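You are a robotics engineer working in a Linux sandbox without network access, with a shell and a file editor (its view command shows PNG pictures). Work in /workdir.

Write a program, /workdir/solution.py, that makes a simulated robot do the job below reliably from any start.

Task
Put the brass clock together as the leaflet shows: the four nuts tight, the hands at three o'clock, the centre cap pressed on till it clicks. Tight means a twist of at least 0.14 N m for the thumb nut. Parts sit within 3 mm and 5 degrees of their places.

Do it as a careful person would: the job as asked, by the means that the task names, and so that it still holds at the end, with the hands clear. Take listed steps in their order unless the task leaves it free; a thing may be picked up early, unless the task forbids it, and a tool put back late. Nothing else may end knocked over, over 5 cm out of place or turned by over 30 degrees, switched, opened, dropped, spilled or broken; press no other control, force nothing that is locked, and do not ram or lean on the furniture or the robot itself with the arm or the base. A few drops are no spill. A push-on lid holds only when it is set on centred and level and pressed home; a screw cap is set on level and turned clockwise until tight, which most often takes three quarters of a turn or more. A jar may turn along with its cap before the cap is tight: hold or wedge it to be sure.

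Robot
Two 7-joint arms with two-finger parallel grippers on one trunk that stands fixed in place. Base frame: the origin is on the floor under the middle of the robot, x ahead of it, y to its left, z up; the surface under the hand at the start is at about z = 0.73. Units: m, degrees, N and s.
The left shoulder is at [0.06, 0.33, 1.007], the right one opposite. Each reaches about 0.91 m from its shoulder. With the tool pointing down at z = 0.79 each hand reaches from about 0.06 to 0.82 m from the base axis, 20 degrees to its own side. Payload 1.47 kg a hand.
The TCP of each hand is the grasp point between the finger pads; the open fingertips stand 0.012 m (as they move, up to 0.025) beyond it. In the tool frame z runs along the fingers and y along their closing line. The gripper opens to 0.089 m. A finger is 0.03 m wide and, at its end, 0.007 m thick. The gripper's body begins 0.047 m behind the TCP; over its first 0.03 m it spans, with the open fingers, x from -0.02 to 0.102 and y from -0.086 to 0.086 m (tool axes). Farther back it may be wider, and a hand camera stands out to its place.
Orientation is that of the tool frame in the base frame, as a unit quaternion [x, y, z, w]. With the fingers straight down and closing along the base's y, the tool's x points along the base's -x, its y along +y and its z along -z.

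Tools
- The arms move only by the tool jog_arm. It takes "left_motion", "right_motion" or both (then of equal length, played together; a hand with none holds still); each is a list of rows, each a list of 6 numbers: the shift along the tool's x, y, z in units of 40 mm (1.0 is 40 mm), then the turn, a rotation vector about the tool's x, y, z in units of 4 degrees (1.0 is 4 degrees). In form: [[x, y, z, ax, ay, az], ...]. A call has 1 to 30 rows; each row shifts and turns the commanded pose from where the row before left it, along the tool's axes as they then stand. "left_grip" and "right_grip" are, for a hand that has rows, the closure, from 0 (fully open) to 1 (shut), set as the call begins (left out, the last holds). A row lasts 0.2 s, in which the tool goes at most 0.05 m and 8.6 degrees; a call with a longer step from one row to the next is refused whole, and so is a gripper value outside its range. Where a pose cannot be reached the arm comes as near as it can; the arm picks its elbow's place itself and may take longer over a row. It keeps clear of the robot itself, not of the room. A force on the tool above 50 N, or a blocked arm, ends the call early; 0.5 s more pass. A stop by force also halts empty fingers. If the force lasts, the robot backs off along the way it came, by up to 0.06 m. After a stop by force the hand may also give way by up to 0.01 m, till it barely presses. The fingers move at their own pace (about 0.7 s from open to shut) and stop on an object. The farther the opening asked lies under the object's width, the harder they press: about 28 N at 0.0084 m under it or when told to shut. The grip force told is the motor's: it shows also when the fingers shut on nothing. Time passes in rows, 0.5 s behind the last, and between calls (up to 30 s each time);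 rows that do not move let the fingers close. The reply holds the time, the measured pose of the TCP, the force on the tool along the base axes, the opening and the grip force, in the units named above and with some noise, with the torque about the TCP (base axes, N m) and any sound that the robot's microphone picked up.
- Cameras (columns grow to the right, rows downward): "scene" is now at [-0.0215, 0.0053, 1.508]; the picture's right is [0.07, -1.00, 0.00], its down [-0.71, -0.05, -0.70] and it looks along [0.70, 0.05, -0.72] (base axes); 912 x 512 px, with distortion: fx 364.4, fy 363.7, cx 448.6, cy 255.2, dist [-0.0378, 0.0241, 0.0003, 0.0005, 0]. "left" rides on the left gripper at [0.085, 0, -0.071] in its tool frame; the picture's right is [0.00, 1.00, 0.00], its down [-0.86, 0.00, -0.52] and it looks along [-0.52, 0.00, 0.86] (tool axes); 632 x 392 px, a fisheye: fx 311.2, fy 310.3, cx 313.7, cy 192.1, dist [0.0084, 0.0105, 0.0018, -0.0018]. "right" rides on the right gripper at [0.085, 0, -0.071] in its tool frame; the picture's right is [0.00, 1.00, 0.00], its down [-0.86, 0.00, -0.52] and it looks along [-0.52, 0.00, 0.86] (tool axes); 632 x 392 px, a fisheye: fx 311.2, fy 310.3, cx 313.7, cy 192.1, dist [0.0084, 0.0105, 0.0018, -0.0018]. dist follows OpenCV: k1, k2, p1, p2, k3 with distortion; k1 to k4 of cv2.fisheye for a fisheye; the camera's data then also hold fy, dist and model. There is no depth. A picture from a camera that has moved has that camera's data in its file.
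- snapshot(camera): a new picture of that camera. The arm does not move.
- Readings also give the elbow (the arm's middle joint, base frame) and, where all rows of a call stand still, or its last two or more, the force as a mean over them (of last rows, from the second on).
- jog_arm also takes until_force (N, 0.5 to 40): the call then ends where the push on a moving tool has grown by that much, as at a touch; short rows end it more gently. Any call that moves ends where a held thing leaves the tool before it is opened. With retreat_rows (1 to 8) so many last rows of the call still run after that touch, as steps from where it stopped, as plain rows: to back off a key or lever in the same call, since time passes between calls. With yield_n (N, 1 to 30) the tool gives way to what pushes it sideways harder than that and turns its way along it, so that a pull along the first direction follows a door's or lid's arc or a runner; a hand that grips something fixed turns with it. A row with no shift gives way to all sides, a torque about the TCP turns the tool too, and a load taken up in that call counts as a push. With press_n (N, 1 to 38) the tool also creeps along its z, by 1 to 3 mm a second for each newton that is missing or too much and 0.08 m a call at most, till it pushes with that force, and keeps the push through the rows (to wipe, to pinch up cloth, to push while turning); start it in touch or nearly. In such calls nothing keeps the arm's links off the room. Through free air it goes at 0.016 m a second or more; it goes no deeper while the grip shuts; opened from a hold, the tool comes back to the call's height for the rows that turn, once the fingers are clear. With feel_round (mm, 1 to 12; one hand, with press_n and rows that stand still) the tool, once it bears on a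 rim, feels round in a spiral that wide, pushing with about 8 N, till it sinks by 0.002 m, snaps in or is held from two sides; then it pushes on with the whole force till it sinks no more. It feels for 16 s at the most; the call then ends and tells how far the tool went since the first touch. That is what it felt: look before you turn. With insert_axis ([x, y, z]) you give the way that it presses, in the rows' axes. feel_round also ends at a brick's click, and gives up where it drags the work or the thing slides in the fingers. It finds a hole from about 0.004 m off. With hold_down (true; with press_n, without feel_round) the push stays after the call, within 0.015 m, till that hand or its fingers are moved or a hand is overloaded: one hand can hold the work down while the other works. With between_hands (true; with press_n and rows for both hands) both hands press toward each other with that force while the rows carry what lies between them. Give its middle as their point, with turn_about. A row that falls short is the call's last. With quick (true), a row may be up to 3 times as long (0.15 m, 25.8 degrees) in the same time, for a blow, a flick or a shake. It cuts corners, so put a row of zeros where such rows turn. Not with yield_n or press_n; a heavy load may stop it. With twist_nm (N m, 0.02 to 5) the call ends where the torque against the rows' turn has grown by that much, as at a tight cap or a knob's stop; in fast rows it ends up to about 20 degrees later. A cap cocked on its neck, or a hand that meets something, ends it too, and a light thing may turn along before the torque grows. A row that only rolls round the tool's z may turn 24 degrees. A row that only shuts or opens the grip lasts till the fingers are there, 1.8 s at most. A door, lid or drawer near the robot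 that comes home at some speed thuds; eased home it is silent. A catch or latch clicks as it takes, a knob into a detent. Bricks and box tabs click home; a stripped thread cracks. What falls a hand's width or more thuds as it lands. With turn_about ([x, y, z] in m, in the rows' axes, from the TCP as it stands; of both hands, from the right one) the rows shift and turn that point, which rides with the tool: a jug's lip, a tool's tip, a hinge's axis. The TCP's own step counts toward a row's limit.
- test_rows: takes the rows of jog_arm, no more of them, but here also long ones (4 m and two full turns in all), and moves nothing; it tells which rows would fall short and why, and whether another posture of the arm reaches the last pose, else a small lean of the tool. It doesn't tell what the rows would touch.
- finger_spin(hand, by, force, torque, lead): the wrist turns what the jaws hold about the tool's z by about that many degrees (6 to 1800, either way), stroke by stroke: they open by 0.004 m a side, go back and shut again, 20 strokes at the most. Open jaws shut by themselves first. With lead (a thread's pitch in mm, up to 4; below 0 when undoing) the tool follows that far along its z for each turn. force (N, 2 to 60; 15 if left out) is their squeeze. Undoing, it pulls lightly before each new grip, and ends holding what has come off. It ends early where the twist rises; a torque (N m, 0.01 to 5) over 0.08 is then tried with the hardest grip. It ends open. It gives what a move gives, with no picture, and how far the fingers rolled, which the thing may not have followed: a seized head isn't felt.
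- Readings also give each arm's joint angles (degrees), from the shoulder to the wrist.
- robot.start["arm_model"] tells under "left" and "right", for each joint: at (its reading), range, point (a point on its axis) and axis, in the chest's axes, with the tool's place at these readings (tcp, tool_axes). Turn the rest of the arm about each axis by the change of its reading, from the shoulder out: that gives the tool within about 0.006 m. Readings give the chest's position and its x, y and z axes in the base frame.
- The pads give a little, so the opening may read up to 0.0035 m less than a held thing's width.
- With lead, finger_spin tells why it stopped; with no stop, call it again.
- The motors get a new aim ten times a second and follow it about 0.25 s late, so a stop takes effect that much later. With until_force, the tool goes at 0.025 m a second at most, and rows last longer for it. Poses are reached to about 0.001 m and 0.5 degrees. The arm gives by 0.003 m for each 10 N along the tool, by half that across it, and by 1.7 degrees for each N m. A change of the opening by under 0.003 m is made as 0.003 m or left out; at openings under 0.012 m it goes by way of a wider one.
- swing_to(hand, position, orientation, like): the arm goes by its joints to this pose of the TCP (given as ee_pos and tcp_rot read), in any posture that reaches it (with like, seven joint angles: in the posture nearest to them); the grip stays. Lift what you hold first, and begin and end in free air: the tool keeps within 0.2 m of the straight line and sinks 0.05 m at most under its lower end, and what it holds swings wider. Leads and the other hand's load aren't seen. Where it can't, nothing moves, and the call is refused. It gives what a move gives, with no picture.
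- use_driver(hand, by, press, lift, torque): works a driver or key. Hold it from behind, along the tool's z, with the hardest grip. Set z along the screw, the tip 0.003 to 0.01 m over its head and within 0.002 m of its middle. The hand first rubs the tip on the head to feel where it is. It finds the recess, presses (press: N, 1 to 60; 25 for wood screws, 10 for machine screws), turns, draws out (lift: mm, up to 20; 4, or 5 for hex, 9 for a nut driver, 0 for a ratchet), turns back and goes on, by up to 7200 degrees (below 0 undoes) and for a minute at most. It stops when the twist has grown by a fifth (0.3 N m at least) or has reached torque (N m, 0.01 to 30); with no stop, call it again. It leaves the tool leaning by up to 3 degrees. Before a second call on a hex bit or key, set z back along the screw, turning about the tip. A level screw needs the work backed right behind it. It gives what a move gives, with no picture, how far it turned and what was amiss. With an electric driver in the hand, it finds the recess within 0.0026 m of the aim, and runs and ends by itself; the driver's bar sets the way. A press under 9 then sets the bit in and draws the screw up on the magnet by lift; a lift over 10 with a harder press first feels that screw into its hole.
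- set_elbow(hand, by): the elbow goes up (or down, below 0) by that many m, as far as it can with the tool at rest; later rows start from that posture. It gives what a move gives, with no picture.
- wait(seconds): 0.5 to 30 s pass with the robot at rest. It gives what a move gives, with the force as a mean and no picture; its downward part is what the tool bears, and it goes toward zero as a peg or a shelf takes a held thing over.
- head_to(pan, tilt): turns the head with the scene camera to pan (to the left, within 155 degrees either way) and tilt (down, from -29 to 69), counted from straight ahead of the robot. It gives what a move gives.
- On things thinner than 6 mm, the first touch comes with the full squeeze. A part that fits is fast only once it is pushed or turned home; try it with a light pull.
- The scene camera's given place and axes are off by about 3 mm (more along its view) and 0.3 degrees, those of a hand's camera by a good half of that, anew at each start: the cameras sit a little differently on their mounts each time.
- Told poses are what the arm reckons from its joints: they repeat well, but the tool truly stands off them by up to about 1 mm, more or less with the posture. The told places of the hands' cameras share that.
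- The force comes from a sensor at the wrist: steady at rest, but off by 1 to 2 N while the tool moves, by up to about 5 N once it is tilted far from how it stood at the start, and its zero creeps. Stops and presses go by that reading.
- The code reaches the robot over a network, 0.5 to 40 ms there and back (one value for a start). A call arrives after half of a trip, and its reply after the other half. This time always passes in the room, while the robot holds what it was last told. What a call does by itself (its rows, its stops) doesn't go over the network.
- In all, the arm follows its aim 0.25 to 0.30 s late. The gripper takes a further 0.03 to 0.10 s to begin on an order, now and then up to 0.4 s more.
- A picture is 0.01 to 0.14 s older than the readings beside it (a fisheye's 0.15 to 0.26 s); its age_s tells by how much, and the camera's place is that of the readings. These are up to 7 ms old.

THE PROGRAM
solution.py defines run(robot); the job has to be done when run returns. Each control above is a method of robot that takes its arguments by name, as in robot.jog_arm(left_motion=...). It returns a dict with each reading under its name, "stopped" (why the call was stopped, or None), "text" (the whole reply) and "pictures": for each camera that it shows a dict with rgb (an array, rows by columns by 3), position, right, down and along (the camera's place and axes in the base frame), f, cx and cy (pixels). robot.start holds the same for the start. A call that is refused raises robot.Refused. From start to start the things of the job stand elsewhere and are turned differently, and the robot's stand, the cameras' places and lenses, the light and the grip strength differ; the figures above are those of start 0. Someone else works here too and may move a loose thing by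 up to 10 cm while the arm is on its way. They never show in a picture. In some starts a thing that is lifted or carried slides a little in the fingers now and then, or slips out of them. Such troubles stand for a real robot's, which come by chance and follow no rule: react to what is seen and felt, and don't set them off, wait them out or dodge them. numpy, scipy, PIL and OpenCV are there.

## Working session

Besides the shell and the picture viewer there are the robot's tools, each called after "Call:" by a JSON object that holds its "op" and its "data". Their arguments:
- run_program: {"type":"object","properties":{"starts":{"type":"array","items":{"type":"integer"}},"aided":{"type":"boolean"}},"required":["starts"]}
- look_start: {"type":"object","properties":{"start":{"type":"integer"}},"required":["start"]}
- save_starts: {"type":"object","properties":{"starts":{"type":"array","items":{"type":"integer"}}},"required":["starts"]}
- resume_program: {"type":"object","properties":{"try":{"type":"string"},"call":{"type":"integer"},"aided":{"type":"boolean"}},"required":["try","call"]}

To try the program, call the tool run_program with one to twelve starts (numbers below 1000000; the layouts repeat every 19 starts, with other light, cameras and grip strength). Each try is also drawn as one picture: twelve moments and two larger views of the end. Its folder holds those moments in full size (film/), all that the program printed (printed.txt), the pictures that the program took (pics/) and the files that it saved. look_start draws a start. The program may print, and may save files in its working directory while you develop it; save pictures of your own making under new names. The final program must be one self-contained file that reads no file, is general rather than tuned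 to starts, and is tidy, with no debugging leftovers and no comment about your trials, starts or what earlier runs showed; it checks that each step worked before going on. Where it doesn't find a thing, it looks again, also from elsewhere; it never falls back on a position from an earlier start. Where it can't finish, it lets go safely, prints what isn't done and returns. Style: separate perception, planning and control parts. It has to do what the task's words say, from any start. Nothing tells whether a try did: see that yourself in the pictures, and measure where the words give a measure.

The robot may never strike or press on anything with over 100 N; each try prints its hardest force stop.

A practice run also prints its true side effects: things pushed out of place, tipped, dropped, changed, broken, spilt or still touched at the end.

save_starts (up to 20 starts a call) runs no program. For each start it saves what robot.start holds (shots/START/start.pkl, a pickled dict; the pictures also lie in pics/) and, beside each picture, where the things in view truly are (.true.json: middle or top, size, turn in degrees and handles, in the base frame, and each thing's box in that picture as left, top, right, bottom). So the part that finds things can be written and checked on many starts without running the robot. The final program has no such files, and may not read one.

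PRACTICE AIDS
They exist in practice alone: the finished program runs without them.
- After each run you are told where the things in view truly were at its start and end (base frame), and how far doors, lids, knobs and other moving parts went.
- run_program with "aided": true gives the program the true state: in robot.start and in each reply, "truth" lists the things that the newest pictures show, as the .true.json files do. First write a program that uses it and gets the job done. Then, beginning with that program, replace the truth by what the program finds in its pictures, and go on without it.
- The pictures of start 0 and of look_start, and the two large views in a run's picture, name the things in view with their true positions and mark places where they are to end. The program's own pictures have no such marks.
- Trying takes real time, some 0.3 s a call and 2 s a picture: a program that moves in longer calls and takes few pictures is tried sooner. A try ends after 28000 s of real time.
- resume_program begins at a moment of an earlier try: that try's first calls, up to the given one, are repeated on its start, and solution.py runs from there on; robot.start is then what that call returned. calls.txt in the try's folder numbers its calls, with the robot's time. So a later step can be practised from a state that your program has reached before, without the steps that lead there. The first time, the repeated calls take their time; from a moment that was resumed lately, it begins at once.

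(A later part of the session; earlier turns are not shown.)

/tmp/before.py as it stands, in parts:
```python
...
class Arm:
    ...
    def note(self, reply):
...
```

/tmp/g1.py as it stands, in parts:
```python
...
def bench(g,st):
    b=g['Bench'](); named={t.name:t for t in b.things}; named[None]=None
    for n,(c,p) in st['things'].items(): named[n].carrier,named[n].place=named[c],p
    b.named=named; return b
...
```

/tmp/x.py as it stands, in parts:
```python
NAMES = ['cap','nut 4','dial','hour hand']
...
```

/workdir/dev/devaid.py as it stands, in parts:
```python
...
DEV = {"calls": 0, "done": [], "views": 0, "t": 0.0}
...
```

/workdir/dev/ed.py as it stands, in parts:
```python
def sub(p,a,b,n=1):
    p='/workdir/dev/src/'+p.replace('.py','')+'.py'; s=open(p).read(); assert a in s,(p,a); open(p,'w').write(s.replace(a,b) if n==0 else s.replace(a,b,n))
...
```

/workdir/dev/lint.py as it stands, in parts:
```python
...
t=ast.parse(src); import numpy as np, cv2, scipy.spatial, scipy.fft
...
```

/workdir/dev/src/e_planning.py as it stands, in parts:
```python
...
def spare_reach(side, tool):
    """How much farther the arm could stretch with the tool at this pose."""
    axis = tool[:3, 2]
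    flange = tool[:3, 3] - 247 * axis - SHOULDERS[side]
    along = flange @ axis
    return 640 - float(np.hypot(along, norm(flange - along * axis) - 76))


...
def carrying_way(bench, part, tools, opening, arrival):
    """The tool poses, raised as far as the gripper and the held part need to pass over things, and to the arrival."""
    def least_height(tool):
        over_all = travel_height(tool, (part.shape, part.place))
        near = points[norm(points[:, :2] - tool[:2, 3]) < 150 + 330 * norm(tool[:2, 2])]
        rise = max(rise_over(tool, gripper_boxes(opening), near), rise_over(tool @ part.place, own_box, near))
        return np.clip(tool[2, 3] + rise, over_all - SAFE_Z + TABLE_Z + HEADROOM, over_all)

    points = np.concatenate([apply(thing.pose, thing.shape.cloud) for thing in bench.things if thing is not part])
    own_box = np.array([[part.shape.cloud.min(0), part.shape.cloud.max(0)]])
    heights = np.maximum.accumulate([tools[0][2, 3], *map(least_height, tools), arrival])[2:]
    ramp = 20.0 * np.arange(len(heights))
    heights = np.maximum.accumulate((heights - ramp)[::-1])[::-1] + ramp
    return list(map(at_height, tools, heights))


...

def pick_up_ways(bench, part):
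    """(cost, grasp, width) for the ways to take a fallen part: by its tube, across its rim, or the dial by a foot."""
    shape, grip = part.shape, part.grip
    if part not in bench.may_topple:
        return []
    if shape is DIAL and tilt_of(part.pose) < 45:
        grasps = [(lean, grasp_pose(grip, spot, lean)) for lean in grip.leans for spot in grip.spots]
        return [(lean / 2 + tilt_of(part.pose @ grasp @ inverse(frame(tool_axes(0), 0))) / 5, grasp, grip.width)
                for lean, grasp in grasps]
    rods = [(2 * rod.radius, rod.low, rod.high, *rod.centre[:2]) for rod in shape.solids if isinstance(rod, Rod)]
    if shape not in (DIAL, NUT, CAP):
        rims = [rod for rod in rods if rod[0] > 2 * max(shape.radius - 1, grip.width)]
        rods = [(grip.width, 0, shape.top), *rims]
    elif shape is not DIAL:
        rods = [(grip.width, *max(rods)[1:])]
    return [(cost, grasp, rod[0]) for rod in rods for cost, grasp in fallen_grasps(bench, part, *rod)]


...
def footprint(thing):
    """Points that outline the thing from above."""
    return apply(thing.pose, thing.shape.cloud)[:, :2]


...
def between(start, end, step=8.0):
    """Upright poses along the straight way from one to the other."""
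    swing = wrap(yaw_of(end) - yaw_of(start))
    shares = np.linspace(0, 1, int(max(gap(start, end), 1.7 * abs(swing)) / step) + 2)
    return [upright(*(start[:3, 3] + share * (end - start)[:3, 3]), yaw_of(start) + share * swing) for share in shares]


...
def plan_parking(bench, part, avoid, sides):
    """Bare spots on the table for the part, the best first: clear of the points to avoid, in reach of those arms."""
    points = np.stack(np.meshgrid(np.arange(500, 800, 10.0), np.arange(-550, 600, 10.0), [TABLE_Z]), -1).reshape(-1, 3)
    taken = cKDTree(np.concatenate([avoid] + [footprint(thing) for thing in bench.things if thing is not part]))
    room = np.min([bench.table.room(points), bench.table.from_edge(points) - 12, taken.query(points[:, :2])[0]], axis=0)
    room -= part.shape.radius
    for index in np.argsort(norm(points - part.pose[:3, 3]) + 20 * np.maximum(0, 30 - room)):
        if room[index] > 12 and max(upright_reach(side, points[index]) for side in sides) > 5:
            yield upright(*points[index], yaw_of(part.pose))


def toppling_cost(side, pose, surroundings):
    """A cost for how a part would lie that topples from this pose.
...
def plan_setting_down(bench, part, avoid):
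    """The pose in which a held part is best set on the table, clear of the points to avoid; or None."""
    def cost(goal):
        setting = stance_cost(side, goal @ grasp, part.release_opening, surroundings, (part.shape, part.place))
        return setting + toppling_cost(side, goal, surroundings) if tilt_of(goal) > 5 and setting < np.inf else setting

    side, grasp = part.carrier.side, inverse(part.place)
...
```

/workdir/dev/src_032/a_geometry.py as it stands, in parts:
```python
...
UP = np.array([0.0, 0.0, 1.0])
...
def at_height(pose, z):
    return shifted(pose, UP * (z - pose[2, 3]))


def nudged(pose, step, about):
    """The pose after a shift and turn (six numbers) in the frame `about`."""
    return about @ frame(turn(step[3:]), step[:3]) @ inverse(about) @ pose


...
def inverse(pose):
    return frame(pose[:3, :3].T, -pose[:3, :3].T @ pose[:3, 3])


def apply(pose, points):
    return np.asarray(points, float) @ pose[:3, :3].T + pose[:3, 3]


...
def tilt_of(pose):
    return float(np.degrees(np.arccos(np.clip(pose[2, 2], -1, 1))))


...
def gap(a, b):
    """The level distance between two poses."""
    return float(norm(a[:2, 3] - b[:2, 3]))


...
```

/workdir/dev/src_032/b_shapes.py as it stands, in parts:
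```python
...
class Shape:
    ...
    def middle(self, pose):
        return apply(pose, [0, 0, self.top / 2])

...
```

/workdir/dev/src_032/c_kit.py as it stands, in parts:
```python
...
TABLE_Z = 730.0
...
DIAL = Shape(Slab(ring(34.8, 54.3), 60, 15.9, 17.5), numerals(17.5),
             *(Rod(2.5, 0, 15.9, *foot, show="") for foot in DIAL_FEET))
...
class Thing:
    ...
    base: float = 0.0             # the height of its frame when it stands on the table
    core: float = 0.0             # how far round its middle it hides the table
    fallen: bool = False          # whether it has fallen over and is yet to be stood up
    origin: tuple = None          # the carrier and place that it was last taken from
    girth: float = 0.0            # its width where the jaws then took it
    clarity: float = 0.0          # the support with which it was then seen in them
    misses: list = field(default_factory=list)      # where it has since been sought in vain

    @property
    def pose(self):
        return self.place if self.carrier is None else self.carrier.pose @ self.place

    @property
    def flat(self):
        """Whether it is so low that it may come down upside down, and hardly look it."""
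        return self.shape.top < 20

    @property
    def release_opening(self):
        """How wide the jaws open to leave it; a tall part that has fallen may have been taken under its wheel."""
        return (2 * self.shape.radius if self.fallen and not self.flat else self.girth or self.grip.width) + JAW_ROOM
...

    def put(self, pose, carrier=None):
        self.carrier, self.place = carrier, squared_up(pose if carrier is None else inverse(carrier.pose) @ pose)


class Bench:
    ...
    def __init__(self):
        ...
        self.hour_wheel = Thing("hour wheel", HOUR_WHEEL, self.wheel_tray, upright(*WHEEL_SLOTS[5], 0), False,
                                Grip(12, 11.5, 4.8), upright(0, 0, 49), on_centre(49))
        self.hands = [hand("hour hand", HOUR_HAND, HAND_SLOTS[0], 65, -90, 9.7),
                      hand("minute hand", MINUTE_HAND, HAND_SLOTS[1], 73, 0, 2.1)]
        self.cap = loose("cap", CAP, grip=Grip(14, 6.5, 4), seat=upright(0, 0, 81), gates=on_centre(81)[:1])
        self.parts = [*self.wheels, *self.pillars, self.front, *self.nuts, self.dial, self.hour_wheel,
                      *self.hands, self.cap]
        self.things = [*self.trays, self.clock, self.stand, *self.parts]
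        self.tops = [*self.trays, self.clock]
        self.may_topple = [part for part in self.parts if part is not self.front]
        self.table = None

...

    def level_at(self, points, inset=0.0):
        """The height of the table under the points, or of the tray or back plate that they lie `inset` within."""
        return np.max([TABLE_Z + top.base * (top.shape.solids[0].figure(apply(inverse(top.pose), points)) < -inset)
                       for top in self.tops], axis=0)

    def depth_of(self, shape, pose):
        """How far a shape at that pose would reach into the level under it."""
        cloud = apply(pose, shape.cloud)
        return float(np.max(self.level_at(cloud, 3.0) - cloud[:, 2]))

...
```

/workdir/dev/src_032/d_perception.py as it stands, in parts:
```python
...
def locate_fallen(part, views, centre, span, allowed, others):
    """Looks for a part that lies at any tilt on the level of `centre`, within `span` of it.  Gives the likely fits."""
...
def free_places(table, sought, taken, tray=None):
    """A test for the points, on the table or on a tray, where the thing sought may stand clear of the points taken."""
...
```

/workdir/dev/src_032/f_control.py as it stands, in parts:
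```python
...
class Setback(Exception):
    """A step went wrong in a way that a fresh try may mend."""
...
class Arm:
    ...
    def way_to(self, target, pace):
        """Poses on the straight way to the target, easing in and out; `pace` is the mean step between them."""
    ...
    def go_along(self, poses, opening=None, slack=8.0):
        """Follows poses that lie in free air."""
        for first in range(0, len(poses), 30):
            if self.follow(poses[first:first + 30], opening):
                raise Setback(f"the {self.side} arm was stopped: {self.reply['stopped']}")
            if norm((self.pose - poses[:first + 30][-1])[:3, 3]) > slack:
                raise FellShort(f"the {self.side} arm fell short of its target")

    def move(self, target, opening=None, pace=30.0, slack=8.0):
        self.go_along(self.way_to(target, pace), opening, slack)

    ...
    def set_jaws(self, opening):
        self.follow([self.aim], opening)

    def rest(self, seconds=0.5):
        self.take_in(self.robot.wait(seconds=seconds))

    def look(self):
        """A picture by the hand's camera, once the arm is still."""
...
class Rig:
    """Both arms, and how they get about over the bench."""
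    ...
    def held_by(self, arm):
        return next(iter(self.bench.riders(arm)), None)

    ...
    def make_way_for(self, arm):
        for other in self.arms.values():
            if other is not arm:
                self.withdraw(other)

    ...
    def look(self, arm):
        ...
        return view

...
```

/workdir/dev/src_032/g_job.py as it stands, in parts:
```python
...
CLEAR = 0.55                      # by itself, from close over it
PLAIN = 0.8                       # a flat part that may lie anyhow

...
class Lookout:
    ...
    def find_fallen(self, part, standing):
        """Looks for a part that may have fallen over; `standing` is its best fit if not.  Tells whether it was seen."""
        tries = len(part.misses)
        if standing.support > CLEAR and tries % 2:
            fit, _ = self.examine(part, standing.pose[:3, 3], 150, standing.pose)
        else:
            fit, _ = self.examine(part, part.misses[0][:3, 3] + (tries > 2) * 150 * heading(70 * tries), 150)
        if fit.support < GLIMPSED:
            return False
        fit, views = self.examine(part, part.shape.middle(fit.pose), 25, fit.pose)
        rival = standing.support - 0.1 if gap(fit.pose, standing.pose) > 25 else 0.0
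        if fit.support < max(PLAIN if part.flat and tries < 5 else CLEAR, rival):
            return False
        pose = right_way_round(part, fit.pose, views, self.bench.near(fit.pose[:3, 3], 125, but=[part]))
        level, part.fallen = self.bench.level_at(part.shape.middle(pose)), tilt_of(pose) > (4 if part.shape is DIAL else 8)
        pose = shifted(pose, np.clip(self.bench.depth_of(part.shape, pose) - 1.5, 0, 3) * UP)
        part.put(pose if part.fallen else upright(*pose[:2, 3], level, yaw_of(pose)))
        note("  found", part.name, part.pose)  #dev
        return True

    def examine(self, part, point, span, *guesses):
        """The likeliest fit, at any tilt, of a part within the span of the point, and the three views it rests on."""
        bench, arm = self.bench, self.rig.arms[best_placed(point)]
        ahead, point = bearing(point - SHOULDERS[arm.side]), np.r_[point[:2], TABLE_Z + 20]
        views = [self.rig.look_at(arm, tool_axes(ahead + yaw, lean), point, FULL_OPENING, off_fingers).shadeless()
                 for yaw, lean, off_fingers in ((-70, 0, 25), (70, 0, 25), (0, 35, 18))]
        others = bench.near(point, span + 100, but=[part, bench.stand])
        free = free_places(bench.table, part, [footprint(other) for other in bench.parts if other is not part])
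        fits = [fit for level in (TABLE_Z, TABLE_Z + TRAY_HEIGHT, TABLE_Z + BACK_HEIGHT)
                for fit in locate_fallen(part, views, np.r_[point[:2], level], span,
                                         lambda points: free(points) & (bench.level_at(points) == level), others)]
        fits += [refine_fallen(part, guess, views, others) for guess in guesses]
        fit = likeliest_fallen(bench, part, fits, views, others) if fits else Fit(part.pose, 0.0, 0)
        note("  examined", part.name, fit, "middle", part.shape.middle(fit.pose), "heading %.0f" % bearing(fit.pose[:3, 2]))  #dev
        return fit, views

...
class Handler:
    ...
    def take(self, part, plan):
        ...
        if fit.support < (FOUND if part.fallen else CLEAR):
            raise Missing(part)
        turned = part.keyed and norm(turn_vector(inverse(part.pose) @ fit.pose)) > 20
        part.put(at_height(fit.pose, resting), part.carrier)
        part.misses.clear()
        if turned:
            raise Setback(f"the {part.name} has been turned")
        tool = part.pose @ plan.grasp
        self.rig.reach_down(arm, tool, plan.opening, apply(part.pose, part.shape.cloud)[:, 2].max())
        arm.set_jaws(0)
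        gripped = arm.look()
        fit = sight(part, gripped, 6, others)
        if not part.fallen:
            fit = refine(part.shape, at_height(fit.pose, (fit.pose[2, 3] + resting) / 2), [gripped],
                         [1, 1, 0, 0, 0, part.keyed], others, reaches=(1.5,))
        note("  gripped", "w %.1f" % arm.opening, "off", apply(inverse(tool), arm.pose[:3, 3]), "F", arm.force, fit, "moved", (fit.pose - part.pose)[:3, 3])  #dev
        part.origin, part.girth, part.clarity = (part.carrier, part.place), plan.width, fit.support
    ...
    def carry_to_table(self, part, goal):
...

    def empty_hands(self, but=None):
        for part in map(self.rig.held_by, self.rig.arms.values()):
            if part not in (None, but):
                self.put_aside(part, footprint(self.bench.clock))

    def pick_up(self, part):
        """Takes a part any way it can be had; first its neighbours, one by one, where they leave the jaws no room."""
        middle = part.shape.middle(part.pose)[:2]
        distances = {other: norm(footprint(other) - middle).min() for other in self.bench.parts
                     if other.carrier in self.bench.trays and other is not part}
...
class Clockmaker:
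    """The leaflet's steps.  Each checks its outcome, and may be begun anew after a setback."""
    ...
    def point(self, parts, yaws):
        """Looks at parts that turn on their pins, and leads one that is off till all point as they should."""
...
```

```bash
cd /workdir && grep -n "tops\|level_at\|depth_of" dev/src/*.py | cut -c1-170; python - <<'EOF'
exec(open('/workdir/dev/ed.py').read())
sub('c_kit.py','''        self.tops = [*self.trays, self.clock]
''','')
between('c_kit.py','    def level_at(self','    def depth_of','''    def tops(self):
        """(thing, height) of the flat tops that a part may come down on."""
        plates = [part for part in (self.front, self.dial) if part.carrier is self.clock and not part.misses]
        return [(top, round(top.pose[2, 3] + top.shape.solids[0].high)) for top in (*self.trays, self.clock, *plates)]

    def level_at(self, points, inset=0.0):
        """The height of the table under the points, or of the highest top that they lie `inset` within."""
        return np.max([np.where(top.shape.solids[0].figure(apply(inverse(top.pose), points)) < -inset, level, TABLE_Z)
                       for top, level in self.tops()], axis=0)

''')
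sub('c_kit.py','''    def put(self, pose, carrier=None):''','''    @property
    def cloud(self):
        return apply(self.pose, self.shape.cloud)

    def put(self, pose, carrier=None):''')
sub('e_planning.py','apply(thing.pose, thing.shape.cloud) for thing in bench.things if thing is not part])','thing.cloud for thing in bench.things if thing is not part])')
sub('e_planning.py','return apply(thing.pose, thing.shape.cloud)[:, :2]','return thing.cloud[:, :2]')
sub('g_job.py','apply(part.pose, part.shape.cloud)[:, 2].max()','part.cloud[:, 2].max()')
sub('g_job.py','''np.r_[point[:2], TABLE_Z + 20]
''','''np.r_[point[:2], max(point[2], TABLE_Z + 20)]
''')
between('g_job.py','        free = free_places(bench.table, part, [footprint(other)','        fits += [refine_fallen','''        fits = [fit for level in sorted({TABLE_Z, *(level for _, level in bench.tops())})
                for fit in locate_fallen(part, views, np.r_[point[:2], level], span,
                                         landing_places(bench, part, level), others)]
''')
s=open('/workdir/dev/src/d_perception.py').read().rstrip('\n')
s+='''


def landing_places(bench, part, level):
    """A test for the points on that level where a part may have come down."""
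    others = [other for other in bench.parts if other is not part]
    if level > bench.clock.pose[2, 3] + 1:
        others.append(bench.clock)
    points = np.concatenate([other.cloud for other in others])
    free = free_places(bench.table, part, [points[points[:, 2] > level + 2, :2]])
    return lambda points: free(points) & (bench.level_at(points) == level)

'''
open('/workdir/dev/src/d_perception.py','w').write(s+'\n')
sub('g_job.py','''        rival = standing.support - 0.1 if gap(fit.pose, standing.pose) > 25 else 0.0
        if fit.support < max(PLAIN if part.flat and tries < 5 else CLEAR, rival):
            return False
''','''        elsewhere = max(PLAIN if part.flat and tries < 4 else CLEAR, standing.support - 0.1)
        if fit.support < (CLEAR if gap(fit.pose, standing.pose) < 25 else elsewhere):
            return False
''')
sub('g_job.py','''        level, part.fallen = self.bench.level_at(part.shape.middle(pose)), tilt_of(pose) > (4 if part.shape is DIAL else 8)
''','''        level = self.bench.level_at(part.shape.middle(pose))
        part.fallen = tilt_of(pose) > (4 if part.shape is DIAL else 11 if part.flat else 8)
''')
sub('g_job.py','PLAIN = 0.8 ','PLAIN = 0.75')
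sub('e_planning.py','room[index] > 12 and','room[index] > 8 and')
sub('e_planning.py','''        return setting + toppling_cost(side, goal, surroundings) if tilt_of(goal) > 5 and setting < np.inf else setting
''','''        if tilt_of(goal) < 5 or setting == np.inf:
            return setting
        return setting + toppling_cost(side, goal, surroundings) + max(0.0, 50 - spare_reach(side, goal @ grasp)) / 3
''')
between('g_job.py','    def empty_hands','    def pick_up','''    def empty_hands(self, but=None):
        """Sets down what is held: on a bare spot, or else where it was taken from."""
        for part in map(self.rig.held_by, self.rig.arms.values()):
            if part not in (None, but):
                goal = plan_setting_down(self.bench, part, footprint(self.bench.clock))
                carrier, place = part.origin
                self.carry_to_table(part, replace(part, carrier=carrier, place=place).pose if goal is None else goal)

''')
EOF
sed -n '/def find_fallen/,/def seek/p' dev/src/g_job.py; tail -c 300 dev/src/d_perception.py | cat -A | tail -5; cat dev/build.py
```

```text
dev/src/c_kit.py:207:        self.tops = [*self.trays, self.clock]
dev/src/c_kit.py:217:    def level_at(self, points, inset=0.0):
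dev/src/c_kit.py:220:                       for top in self.tops], axis=0)
dev/src/c_kit.py:222:    def depth_of(self, shape, pose):
dev/src/c_kit.py:225:        return float(np.max(self.level_at(cloud, 3.0) - cloud[:, 2]))
dev/src/d_perception.py:382:        off_level = max(0.0, abs(bench.depth_of(part.shape, fit.pose) - 0.5) - 1.5)
dev/src/e_planning.py:183:            if overlap < min(3, len(band)) or tool[2, 3] - below < bench.level_at(point) + 1.2:
dev/src/g_job.py:88:        level, part.fallen = self.bench.level_at(part.shape.middle(pose)), tilt_of(pose) > (4 if part.shape is DIAL else 8)
dev/src/g_job.py:89:        pose = shifted(pose, np.clip(self.bench.depth_of(part.shape, pose) - 1.5, 0, 3) * UP)
dev/src/g_job.py:104:                                         lambda points: free(points) & (bench.level_at(points) == level), others)]
    def find_fallen(self, part, standing):
        """Looks for a part that may have fallen over; `standing` is its best fit if not.  Tells whether it was seen."""
        tries = len(part.misses)
        if standing.support > CLEAR and tries % 2:
            fit, _ = self.examine(part, standing.pose[:3, 3], 150, standing.pose)
        else:
            fit, _ = self.examine(part, part.misses[0][:3, 3] + (tries > 2) * 150 * heading(70 * tries), 150)
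        if fit.support < GLIMPSED:
            return False
        fit, views = self.examine(part, part.shape.middle(fit.pose), 25, fit.pose)
        elsewhere = max(PLAIN if part.flat and tries < 4 else CLEAR, standing.support - 0.1)
        if fit.support < (CLEAR if gap(fit.pose, standing.pose) < 25 else elsewhere):
            return False
        pose = right_way_round(part, fit.pose, views, self.bench.near(fit.pose[:3, 3], 125, but=[part]))
        level = self.bench.level_at(part.shape.middle(pose))
        part.fallen = tilt_of(pose) > (4 if part.shape is DIAL else 11 if part.flat else 8)
        pose = shifted(pose, np.clip(self.bench.depth_of(part.shape, pose) - 1.5, 0, 3) * UP)
        part.put(pose if part.fallen else upright(*pose[:2, 3], level, yaw_of(pose)))
        note("  found", part.name, part.pose)  #dev
        return True

    def examine(self, part, point, span, *guesses):
        """The likeliest fit, at any tilt, of a part within the span of the point, and the three views it rests on."""
        bench, arm = self.bench, self.rig.arms[best_placed(point)]
        ahead, point = bearing(point - SHOULDERS[arm.side]), np.r_[point[:2], max(point[2], TABLE_Z + 20)]
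        views = [self.rig.look_at(arm, tool_axes(ahead + yaw, lean), point, FULL_OPENING, off_fingers).shadeless()
                 for yaw, lean, off_fingers in ((-70, 0, 25), (70, 0, 25), (0, 35, 18))]
        others = bench.near(point, span + 100, but=[part, bench.stand])
        fits = [fit for level in sorted({TABLE_Z, *(level for _, level in bench.tops())})
                for fit in locate_fallen(part, views, np.r_[point[:2], level], span,
                                         landing_places(bench, part, level), others)]
        fits += [refine_fallen(part, guess, views, others) for guess in guesses]
        fit = likeliest_fallen(bench, part, fits, views, others) if fits else Fit(part.pose, 0.0, 0)
        note("  examined", part.name, fit, "middle", part.shape.middle(fit.pose), "heading %.0f" % bearing(fit.pose[:3, 2]))  #dev
        return fit, views

    def seek(self, thing, views, centre, span, tray=None):
    points = np.concatenate([other.cloud for other in others])$
    free = free_places(bench.table, part, [points[points[:, 2] > level + 2, :2]])$
    return lambda points: free(points) & (bench.level_at(points) == level)$
$
$
"""python dev/build.py [final] [until=STEP] [from=RUN:STEP] [off=dict] [extra=file]"""
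import sys, glob, base64, zlib, pickle, re
A=dict(a.split('=',1) if '=' in a else (a,1) for a in sys.argv[1:])
src=''.join(open(f).read() for f in sorted(glob.glob('/workdir/dev/src/*.py')))
if 'final' in A:
    src=''.join(l for l in src.splitlines(True) if not l.rstrip().endswith('#dev'))
else:
    state=''
    if 'from' in A:
        run,step=A['from'].split(':'); d=glob.glob('/workdir/runs/%s*'%run)[0] if '_' not in run else '/workdir/runs/'+run
        raw=open(d+'/state_%s.pkl'%step.replace(' ','_'),'rb').read(); state=base64.b64encode(zlib.compress(raw)).decode()
        print('resume: try',d.split('/')[-1],'call',pickle.loads(raw)['dev']['calls'])
    src+='\n\n'+open('/workdir/dev/devaid.py').read()+'DEV_UNTIL = %r\nDEV_STATE = %r\n'%(A.get('until'),state)
    src+='DEV_SKIP = %r\n'%A.get('skip','').split(',')
    if 'extra' in A: src+=open(A['extra']).read()
open('/workdir/solution.py','w').write(src); compile(src,'solution.py','exec')
```

```bash
cd /workdir && python - <<'EOF'
p='/workdir/dev/src/d_perception.py'; s=open(p).read().rstrip('\n')+'\n\n\n'; open(p,'w').write(s)
p='/workdir/dev/src/e_planning.py'; s=open(p).read().rstrip('\n')+'\n\n\n'; open(p,'w').write(s)
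EOF
cat > dev/x_drop4.py <<'EOF'
# full flow; the named parts are let go on their way, at a share of the carry
_carry = Rig.carry
def _truth(part): return [(np.round(1000 * np.array(t["centre"])).tolist(), t["yaw"], t["tilt"]) for t in DEV.get("truth") or [] if part.name.rstrip(" 1234") in t["name"]]
def _dropping_carry(self, arm, target):
    part = self.held_by(arm)
    if part.name not in NAMES or gap(target, self.bench.clock.pose) > 130:
        return _carry(self, arm, target)
    NAMES.remove(part.name)
    rng = np.random.default_rng([SEED, len(NAMES)])
    self.make_way_for(arm)
    level = [arm.aim, *arm.way_to(at_height(target, arm.aim[2, 3]), 20.0)]
    way = carrying_way(self.bench, part, level, arm.opening, target[2, 3])
    short = rng.uniform(*SHORT)
    way = [way[0]] + [pose for pose in way[1:] if gap(pose, way[-1]) > short]
    arm.move(way[0], pace=6.0); arm.go_along(way[1:])
    arm.move(nudged(arm.aim, [0, 0, 0, *rng.normal(0, 2, 2), 0], part.pose))
    at = inverse(self.bench.clock.pose) @ part.pose
    arm.set_jaws(part.grip.width + 10); arm.set_jaws(0); arm.rest(1.0); self.look(arm)
    note("DROP", part.name, at, _truth(part))
    raise Setback("dropped for the test")
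Rig.carry = _dropping_carry
_attempt = Clockmaker.attempt
TRIES = 5
def _going_on(self, step):
    if not _attempt(self, step):
        note("GAVE UP")
        _attempt(self, self.clear_away)
    return True
Clockmaker.attempt = _going_on
EOF
(echo "SEED, SHORT = 1, (8, 60); NAMES = ['nut 1','nut 2','nut 3','nut 4','dial','hour wheel','hour hand','minute hand','cap']"; cat dev/x_drop4.py) > /tmp/x.py; python dev/build.py from=032_start205:front_plate extra=/tmp/x.py; python dev/lint.py
```

```text
resume: try 032_start205 call 385
unknown attrs ['b64decode', 'close', 'decompress', 'default_rng', 'finger_spin', 'format_exc', 'jog_arm', 'snapshot', 'swing_to', 'uniform', 'wait', 'write']
unused ['DevStop', '_', '__getattr__', '_time', 'run']
lines 2475 long 17
```

Call:
{"op": "resume_program", "data": {"try": "032_start205", "call": 385, "aided": true}}

```text
start 205: the program ran to its end; ended at 5546 s after 1898 calls; force stops 0; side effects: skel nut2 is still touched; picture: runs/034_start205/film.png
truly, at the start (base frame, m): clock back plate middle [0.793, 0.053, 0.783], turned -89.0 degrees; spring barrel middle [0.753, 0.381, 0.767], turned -112.0 degrees; escape wheel middle [0.633, 0.334, 0.767], turned -112.0 degrees; clock anchor middle [0.666, 0.414, 0.767], turned -112.0 degrees; large clock wheel middle [0.717, 0.294, 0.767], turned -112.0 degrees; medium clock wheel middle [0.684, 0.215, 0.767], turned -112.0 degrees; hour wheel middle [0.602, 0.26, 0.752], turned -112.0 degrees; clock pillar middle [0.639, -0.084, 0.767], turned -93.0 degrees; clock pillar middle [0.636, -0.129, 0.767], turned -93.0 degrees; clock pillar middle [0.634, -0.174, 0.767], turned -93.0 degrees; clock pillar middle [0.632, -0.219, 0.767], turned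 -93.0 degrees; hour hand middle [0.61, -0.267, 0.748], turned -93.0 degrees; minute hand middle [0.614, -0.309, 0.748], turned -93.0 degrees; clock front plate middle [0.827, -0.14, 0.752], turned -88.0 degrees; clock dial middle [0.876, -0.31, 0.739], turned -87.0 degrees; thumb nut middle [0.581, -0.082, 0.75], turned -93.0 degrees
truly, at the end (base frame, m): clock back plate middle [0.623, 0.036, 0.783], turned -98.0 degrees; spring barrel middle [0.587, 0.059, 0.769], turned -137.0 degrees; escape wheel middle [0.648, 0.023, 0.769], turned -136.0 degrees; clock anchor middle [0.66, 0.05, 0.769], turned -112.0 degrees; large clock wheel middle [0.615, 0.037, 0.769], turned -133.0 degrees; medium clock wheel middle [0.624, 0.006, 0.769], turned -163.0 degrees; hour wheel middle [0.619, 0.06, 0.805], turned -176.0 degrees; clock pillar middle [0.685, 0.086, 0.769], turned -91.0 degrees; clock pillar middle [0.669, -0.029, 0.769], turned -88.0 degrees; clock pillar middle [0.562, 0.103, 0.769], turned -76.0 degrees; clock pillar middle [0.546, -0.012, 0.769], turned -75.0 degrees; hour hand middle [0.573, 0.006, 0.75], turned 121.0 degrees; minute hand middle [0.637, 0.035, 0.8], turned -96.0 degrees; clock front plate middle [0.623, 0.035, 0.796], turned -98.0 degrees; clock dial middle [0.622, 0.023, 0.788], turned -97.0 degrees; thumb nut middle [0.692, 0.064, 0.752], turned -54.0 degrees
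Setback: dropped for the test
Setback: the nut 1 is not where it was
Setback: the nut 1 is not where it was
Setback: the nut 1 is not where it was
Setback: the nut 1 is not where it was
Setback: dropped for the test
Setback: the nut 2 is not where it was
Setback: the nut 2 is not where it was
Setback: the nut 2 is not where it was
Setback: the nut 2 is not where it was
Setback: dropped for the test
Setback: the nut 3 is not where it was
Setback: the nut 3 is not where it was
Setback: the nut 3 is not where it was
Setback: the nut 3 is not where it was
Setback: dropped for the test
Setback: the nut 4 is not where it was
Setback: what the right hand held has slipped out
Setback: the nut 4 is not where it was
Setback: dropped for the test
Setback: the dial is not where it was
Setback: the dial is not where it was
Setback: the dial is not where it was
Setback: the dial is not where it was
Setback: dropped for the test
Setback: the hour wheel is not where it was
Setback: the hour wheel is not where it was
Setback: the hour wheel is not where it was
Setback: the hour wheel is not where it was
Setback: dropped for the test
Setback: the hour hand is not where it was
Setback: the hour hand is not where it was
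Setback: the hour hand is not where it was
Setback: the hour hand is not where it was
Setback: what the right hand held has slipped out
Setback: the hour hand is not to be seen
Setback: the hour hand is not to be seen
Setback: the hour hand is not to be seen
Setback: the hour hand is not to be seen
Setback: the hour hand is not to be seen
Setback: dropped for the test
Setback: the cap is not where it was
Setback: the cap is not where it was
Setback: the cap is not where it was
Setback: the cap is not where it was
Setback: the cap is not where it was
Setback: the cap is not where it was
Setback: the cap is not where it was
Setback: the cap is not where it was
Setback: the cap is not where it was
The clock is together.
```

```bash
cd /workdir; grep -v "   carry\|   in hand\| park \|SWUNG\|   clock\|SETBACK the .* is not where\|== done" runs/034_start205/notes.txt | cut -c1-190 | sed -E 's/ find ([a-z]+ ?[a-z0-9]*) .* was .*/ find \1/' | head -130
```

```text
c391 v66 take nut 1 left yaw -33 lean 0 (580.54 -82.49 744.02 yaw -2.85) s0.90 n73 [0.32 0.02 0.02]
c399 v67   gripped w 22.0 off [0.45 -0.29 0.12] F [0.00 0.50 0.10] (581.33 -82.45 744.00 yaw -2.85) s0.96 n70 moved [0.79 0.04 -0.00]
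c407 v68 DROP nut 1 (47.54 24.98 71.64 yaw 13.17 tilt 2.4) [([614.0, -309.0, 748.0], -93.0, 0), ([692.0, 64.0, 752.0], -54.0, 180)]
c407 v68 SETBACK dropped for the test
c408 v68 LOST nut 1 (666.82 54.11 817.04 yaw 5.58 tilt 2.5)
c429 v73 find nut 1
c438 v76   examined nut 1 (692.27 63.58 759.31 yaw -136.11 tilt 177.5) s0.84 n246 middle [692.14 63.33 752.97] heading -118
c447 v79   examined nut 1 (692.32 63.67 759.17 yaw 129.00 tilt 179.0) s0.89 n261 middle [692.22 63.65 752.82] heading -166
c447 v79   found nut 1 (692.32 63.67 759.17 yaw 129.00 tilt 179.0)
c465 v83 find nut 1
c474 v86   examined nut 1 (692.38 63.34 759.28 yaw -140.89 tilt 178.7) s0.84 n243 middle [692.29 63.45 752.93] heading 130
c483 v89   examined nut 1 (692.24 63.75 758.94 yaw 161.39 tilt 178.8) s0.89 n262 middle [692.14 63.67 752.59] heading -139
c483 v89   found nut 1 (692.24 63.75 758.94 yaw 161.39 tilt 178.8)
c501 v93 find nut 1
c512 v96   examined nut 1 (523.37 132.45 740.74 yaw 178.65 tilt 97.2) s0.50 n117 middle [517.07 132.59 739.94] heading 179
c523 v99   examined nut 1 (527.58 155.56 741.50 yaw -173.59 tilt 90.2) s0.27 n289 middle [521.23 155.47 741.48] heading -179
c541 v103 find nut 1
c552 v106   examined nut 1 (802.61 -188.51 737.58 yaw -84.35 tilt 70.0) s0.44 n145 middle [802.86 -194.47 739.76] heading -88
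c561 v109   examined nut 1 (799.91 -170.78 740.72 yaw -177.47 tilt 96.1) s0.78 n254 middle [793.60 -171.01 740.04] heading -178
c561 v109   found nut 1 (799.91 -170.78 740.72 yaw -177.47 tilt 96.1)
c561 v109 GAVE UP
c568 v110 take nut 2 right yaw 27 lean -0 (578.47 -127.38 743.97 yaw -2.85) s0.89 n73 [0.49 0.07 -0.03]
c576 v111   gripped w 22.0 off [-0.21 -0.01 -0.25] F [-0.50 -0.80 0.70] (578.59 -127.30 743.97 yaw -2.85) s0.96 n71 moved [0.12 0.08 -0.03]
c584 v112 DROP nut 2 (37.64 -92.45 72.01 yaw 1.57 tilt 4.1) [([614.0, -309.0, 748.0], -93.0, 0), ([692.0, 64.0, 752.0], -54.0, 180)]
c584 v112 SETBACK dropped for the test
c586 v112 LOST nut 2 (640.83 -61.24 818.02 yaw -6.45 tilt 4.4)
c606 v117 find nut 2
c619 v120   examined nut 2 (644.17 -54.69 741.26 yaw 41.57 tilt 89.6) s0.67 n276 middle [648.92 -50.48 741.31] heading 42
c628 v123   examined nut 2 (645.31 -54.57 740.13 yaw 43.02 tilt 87.7) s0.70 n260 middle [649.95 -50.23 740.39] heading 43
c628 v123   found nut 2 (645.31 -54.57 740.13 yaw 43.02 tilt 87.7)
c650 v127 find nut 2
c663 v130   examined nut 2 (644.54 -54.77 740.79 yaw 41.87 tilt 89.9) s0.65 n274 middle [649.26 -50.54 740.80] heading 42
c672 v133   examined nut 2 (645.14 -54.66 740.19 yaw 42.77 tilt 87.7) s0.69 n262 middle [649.79 -50.35 740.45] heading 43
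c672 v133   found nut 2 (645.14 -54.66 740.19 yaw 42.77 tilt 87.7)
c694 v137 find nut 2
c707 v140   examined nut 2 (544.04 -280.15 743.02 yaw -178.67 tilt 112.9) s0.46 n150 middle [538.20 -279.75 740.55] heading 176
c720 v143   examined nut 2 (556.45 -309.33 750.32 yaw 178.18 tilt 78.8) s0.30 n284 middle [550.23 -309.02 751.56] heading 177
c738 v147 find nut 2
c751 v150   examined nut 2 (651.01 -70.01 754.95 yaw 29.20 tilt 74.3) s0.53 n198 middle [656.27 -66.89 756.67] heading 31
c760 v153   examined nut 2 (644.95 -55.27 740.63 yaw 45.00 tilt 91.8) s0.68 n271 middle [649.45 -50.79 740.44] heading 45
c760 v153   found nut 2 (644.95 -55.27 740.63 yaw 45.00 tilt 91.8)
c760 v153 GAVE UP
c767 v154 take nut 3 right yaw 27 lean -0 (576.24 -172.31 743.97 yaw -2.85) s0.92 n73 [0.49 0.08 -0.03]
c775 v155   gripped w 22.0 off [0.13 -0.04 -0.63] F [-0.80 -0.80 1.00] (575.98 -172.13 743.97 yaw -2.85) s0.97 n72 moved [-0.25 0.18 -0.03]
c780 v155   SOUND heard: thud
c783 v156 DROP nut 3 (-57.18 29.62 71.05 yaw 13.96 tilt 2.2) [([614.0, -309.0, 748.0], -93.0, 0), ([692.0, 64.0, 752.0], -54.0, 180)]
c783 v156 SETBACK dropped for the test
c785 v156 LOST nut 3 (563.62 73.26 817.15 yaw 6.24 tilt 2.4)
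c807 v161 find nut 3
c816 v164   examined nut 3 (618.10 201.78 747.09 yaw -117.35 tilt 119.2) s0.52 n185 middle [616.05 196.63 743.99] heading -112
c829 v167   examined nut 3 (639.03 192.54 748.25 yaw 70.18 tilt 66.6) s0.21 n278 middle [641.26 197.93 750.76] heading 68
c847 v171 find nut 3
c856 v174   examined nut 3 (679.35 90.35 795.92 yaw 19.58 tilt 5.3) s0.35 n171 middle [679.88 90.11 802.24] heading -24
c869 v177   examined nut 3 (692.40 63.71 759.60 yaw 4.29 tilt 178.6) s0.82 n238 middle [692.35 63.56 753.25] heading -108
c869 v177   found nut 3 (692.40 63.71 759.60 yaw 4.29 tilt 178.6)
c887 v181 find nut 3
c898 v184   examined nut 3 (535.23 -11.45 799.20 yaw -40.49 tilt 40.0) s0.52 n131 middle [538.27 -14.17 804.06] heading -42
c911 v187   examined nut 3 (565.29 -15.92 755.97 yaw -99.50 tilt 95.6) s0.46 n168 middle [564.06 -22.11 755.34] heading -101
c931 v191 find nut 3
c942 v194   examined nut 3 (557.51 64.59 755.91 yaw 172.52 tilt 89.4) s0.52 n114 middle [551.22 65.42 755.97] heading 172
c953 v197   examined nut 3 (563.84 46.36 803.03 yaw -6.02 tilt 67.4) s0.29 n286 middle [569.64 45.48 805.47] heading -9
c953 v197 GAVE UP
c960 v198 take nut 4 right yaw 12 lean -0 (573.83 -217.14 743.94 yaw -2.85) s0.89 n73 [0.32 0.20 -0.06]
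c968 v199   gripped w 21.2 off [0.23 0.42 -0.30] F [-0.10 -1.10 1.70] (574.03 -217.53 744.00 yaw -2.85) s1.00 n63 moved [0.20 -0.39 0.00]
c972 v199   SOUND heard: thud
c976 v200 DROP nut 4 (-53.22 -88.31 72.16 yaw 26.09 tilt 3.4) [([614.0, -309.0, 748.0], -93.0, 0), ([692.0, 64.0, 752.0], -54.0, 180)]
c976 v200 SETBACK dropped for the test
c978 v200 LOST nut 4 (551.29 -44.07 818.26 yaw 18.52 tilt 3.6)
c998 v205 find nut 4
c1011 v208   examined nut 4 (521.47 -70.91 743.04 yaw -75.40 tilt 178.5) s0.90 n324 middle [521.31 -70.86 736.69] heading 162
c1024 v211   examined nut 4 (521.41 -70.86 743.03 yaw 18.85 tilt 178.9) s0.90 n323 middle [521.33 -70.77 736.68] heading 129
c1024 v211   found nut 4 (521.41 -70.86 743.03 yaw 18.85 tilt 178.9)
c1027 v212 take nut 4 right yaw 89 lean -5 (521.38 -70.88 743.05 yaw 21.07 tilt 178.9) s0.79 n107 [-0.03 -0.02 0.02]
c1035 v213   gripped w 22.0 off [0.16 -0.24 0.22] F [-0.70 -1.10 1.60] (521.00 -70.66 743.05 yaw 22.48 tilt 179.0) s0.70 n86 moved [-0.38 0.21 0.02]
c1039 v213   set down [0.55 -0.27 0.86] [-0.70 -0.70 1.90] lean 65 (720.09 -196.00 743.77 yaw -59.91 tilt 109.2)
c1062 v217 find nut 4
c1075 v220   examined nut 4 (722.23 -208.12 730.00 yaw 0.00 tilt 1.9) s0.84 n241 middle [722.06 -208.00 736.35] heading 145
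c1084 v223   examined nut 4 (721.87 -207.22 730.40 yaw -160.00 tilt 3.0) s0.82 n240 middle [721.91 -207.56 736.74] heading -83
c1084 v223   found nut 4 (721.87 -207.22 730.00 yaw -160.00)
c1087 v224 take nut 4 right yaw 5 lean 0 (721.78 -207.72 730.06 yaw -160.00) s0.89 n74 [-0.09 -0.50 0.06]
c1095 v225   gripped w 21.5 off [-0.26 0.74 -0.06] F [-0.80 -1.00 1.20] (721.87 -208.34 730.01 yaw -160.00) s0.97 n68 moved [0.09 -0.61 0.01]
c1097 v225 SETBACK what the right hand held has slipped out
c1099 v225 LOST nut 4 (638.29 -114.73 770.95 yaw -144.77 tilt 0.1)
c1119 v230 find nut 4
c1132 v233   examined nut 4 (704.33 -172.19 743.32 yaw 173.39 tilt 178.7) s0.91 n323 middle [704.23 -172.09 736.97] heading 137
c1141 v236   examined nut 4 (704.21 -172.14 743.00 yaw -23.83 tilt 179.2) s0.88 n324 middle [704.13 -172.16 736.65] heading -172
c1141 v236   found nut 4 (704.21 -172.14 743.00 yaw -23.83 tilt 179.2)
c1144 v237 take nut 4 right yaw 8 lean -5 (704.23 -172.01 743.02 yaw -25.09 tilt 179.2) s0.92 n107 [0.02 0.13 0.02]
c1152 v238   gripped w 22.0 off [-0.14 -0.14 0.23] F [-1.00 -1.10 1.20] (704.53 -171.81 743.06 yaw -25.37 tilt 179.2) s0.70 n87 moved [0.30 0.21 0.06]
c1156 v238   set down [-0.16 -0.19 0.56] [-1.10 -1.00 1.40] lean 65 (718.67 -255.80 744.04 yaw 45.47 tilt 110.6)
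c1178 v242 find nut 4
c1187 v245   examined nut 4 (712.09 -266.33 729.56 yaw 179.80 tilt 1.1) s0.87 n240 middle [712.07 -266.21 735.91] heading 101
c1196 v248   examined nut 4 (711.95 -265.68 729.71 yaw 19.87 tilt 2.0) s0.85 n241 middle [711.95 -265.90 736.05] heading -91
c1196 v248   found nut 4 (711.95 -265.68 730.00 yaw 19.87)
c1199 v249 take nut 4 right yaw 5 lean 0 (712.10 -266.15 730.04 yaw 19.87) s0.88 n73 [0.14 -0.48 0.04]
c1207 v250   gripped w 21.5 off [0.15 -0.31 -0.24] F [-0.90 -1.30 0.90] (712.21 -265.71 730.03 yaw 19.87) s1.00 n65 moved [0.11 0.45 0.03]
c1211 v251   hold 0.88 unmoved 0.86 ref 1.00 65 [-0.04 -0.00 -0.04] [0.05 -0.07 0.00]
c1215 v252   hold 0.97 unmoved 0.97 ref 1.00 65 [-0.10 -0.00 -0.08] [0.06 0.08 0.00]
c1219 v252   sink 3.00 [-0.03 0.36 5.98] F [-0.40 -0.20 -0.20]
c1222 v252   thread  True [-0.01 0.58 -0.10] [-0.60 -0.50 0.90] 138.00
c1225 v252   spin 3.20 [-1.10 -1.00 1.10] 121.20 32.50 ['head pan, tilt: [0.2, 47.1]', 'fingers rolled: 1080.0', 'strokes: 7']
c1226 v252   spin 1.60 [-1.30 -1.00 0.70] 22.90 32.50 ['fingers rolled: 783.0', 'strokes: 7', 'stopped: the twist at the wrist rose to the torque asked for']
c1233 v253   seated 0.92 74 (0.32 0.48 -0.30 yaw -0.00)
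c1236 v254 take dial right yaw 18 lean 30 (875.80 -310.74 729.65 yaw 2.89) s0.98 n370 [-2.31 1.07 -0.35]
c1244 v255   gripped w 17.1 off [0.34 -1.15 0.14] F [-1.20 -1.30 0.90] (875.62 -310.35 730.01 yaw 2.86) s0.91 n255 moved [-0.18 0.39 0.01]
c1252 v256 DROP dial (25.43 -24.78 106.01 yaw 0.85 tilt 3.1) [([623.0, 20.0, 788.0], -94.0, 1)]
c1252 v256 SETBACK dropped for the test
c1254 v256 LOST dial (637.64 7.84 851.33 yaw -6.72 tilt 2.9)
c1274 v261 find dial
c1283 v264   examined dial (623.05 19.07 812.79 yaw -3.74 tilt 179.5) s0.69 n838 middle [623.06 19.14 804.04] heading 78
c1292 v267   examined dial (623.22 19.34 779.59 yaw -136.84 tilt 0.5) s0.91 n599 middle [623.18 19.27 788.33] heading -123
c1292 v267   numerals 0.09
c1292 v267   found dial (623.22 19.34 795.00 yaw -4.09)
c1295 v268 take dial left yaw -34 lean 0 (623.59 19.13 795.00 yaw -4.31) s0.20 n360 [0.37 -0.21 0.00]
c1313 v272 find dial
c1322 v275   examined dial (623.06 19.33 779.50 yaw -25.87 tilt 0.5) s0.88 n597 middle [623.06 19.24 788.25] heading -93
c1331 v278   examined dial (623.18 19.32 779.55 yaw -33.92 tilt 0.6) s0.94 n600 middle [623.17 19.23 788.30] heading -97
c1331 v278   numerals 0.09
c1331 v278   found dial (623.18 19.32 795.00 yaw -4.67)
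c1336 v279 take dial right yaw 25 lean 0 (623.15 19.66 794.94 yaw -4.71) s0.20 n360 [-0.03 0.34 -0.06]
c1356 v283 find dial
c1367 v286   examined dial (623.24 19.15 779.10 yaw -0.23 tilt 0.3) s0.79 n392 middle [623.24 19.10 787.85] heading -91
c1378 v289   examined dial (623.06 19.34 779.33 yaw -27.68 tilt 0.8) s0.93 n602 middle [623.09 19.22 788.08] heading -76
c1378 v289   numerals 0.10
c1378 v289   found dial (623.06 19.34 795.00 yaw -4.43)
c1383 v290 take dial right yaw 26 lean 0 (623.02 19.43 795.05 yaw -4.29) s0.19 n361 [-0.04 0.08 0.05]
c1403 v294 find dial
c1414 v297   examined dial (619.74 11.14 790.00 yaw 1.04 tilt 10.0) s0.36 n414 middle [621.19 10.73 798.61] heading -16
c1425 v300   examined dial (622.87 19.44 779.96 yaw -111.48 tilt 2.1) s0.85 n594 middle [623.04 19.17 788.71] heading -58
c1425 v300   numerals 0.08
```

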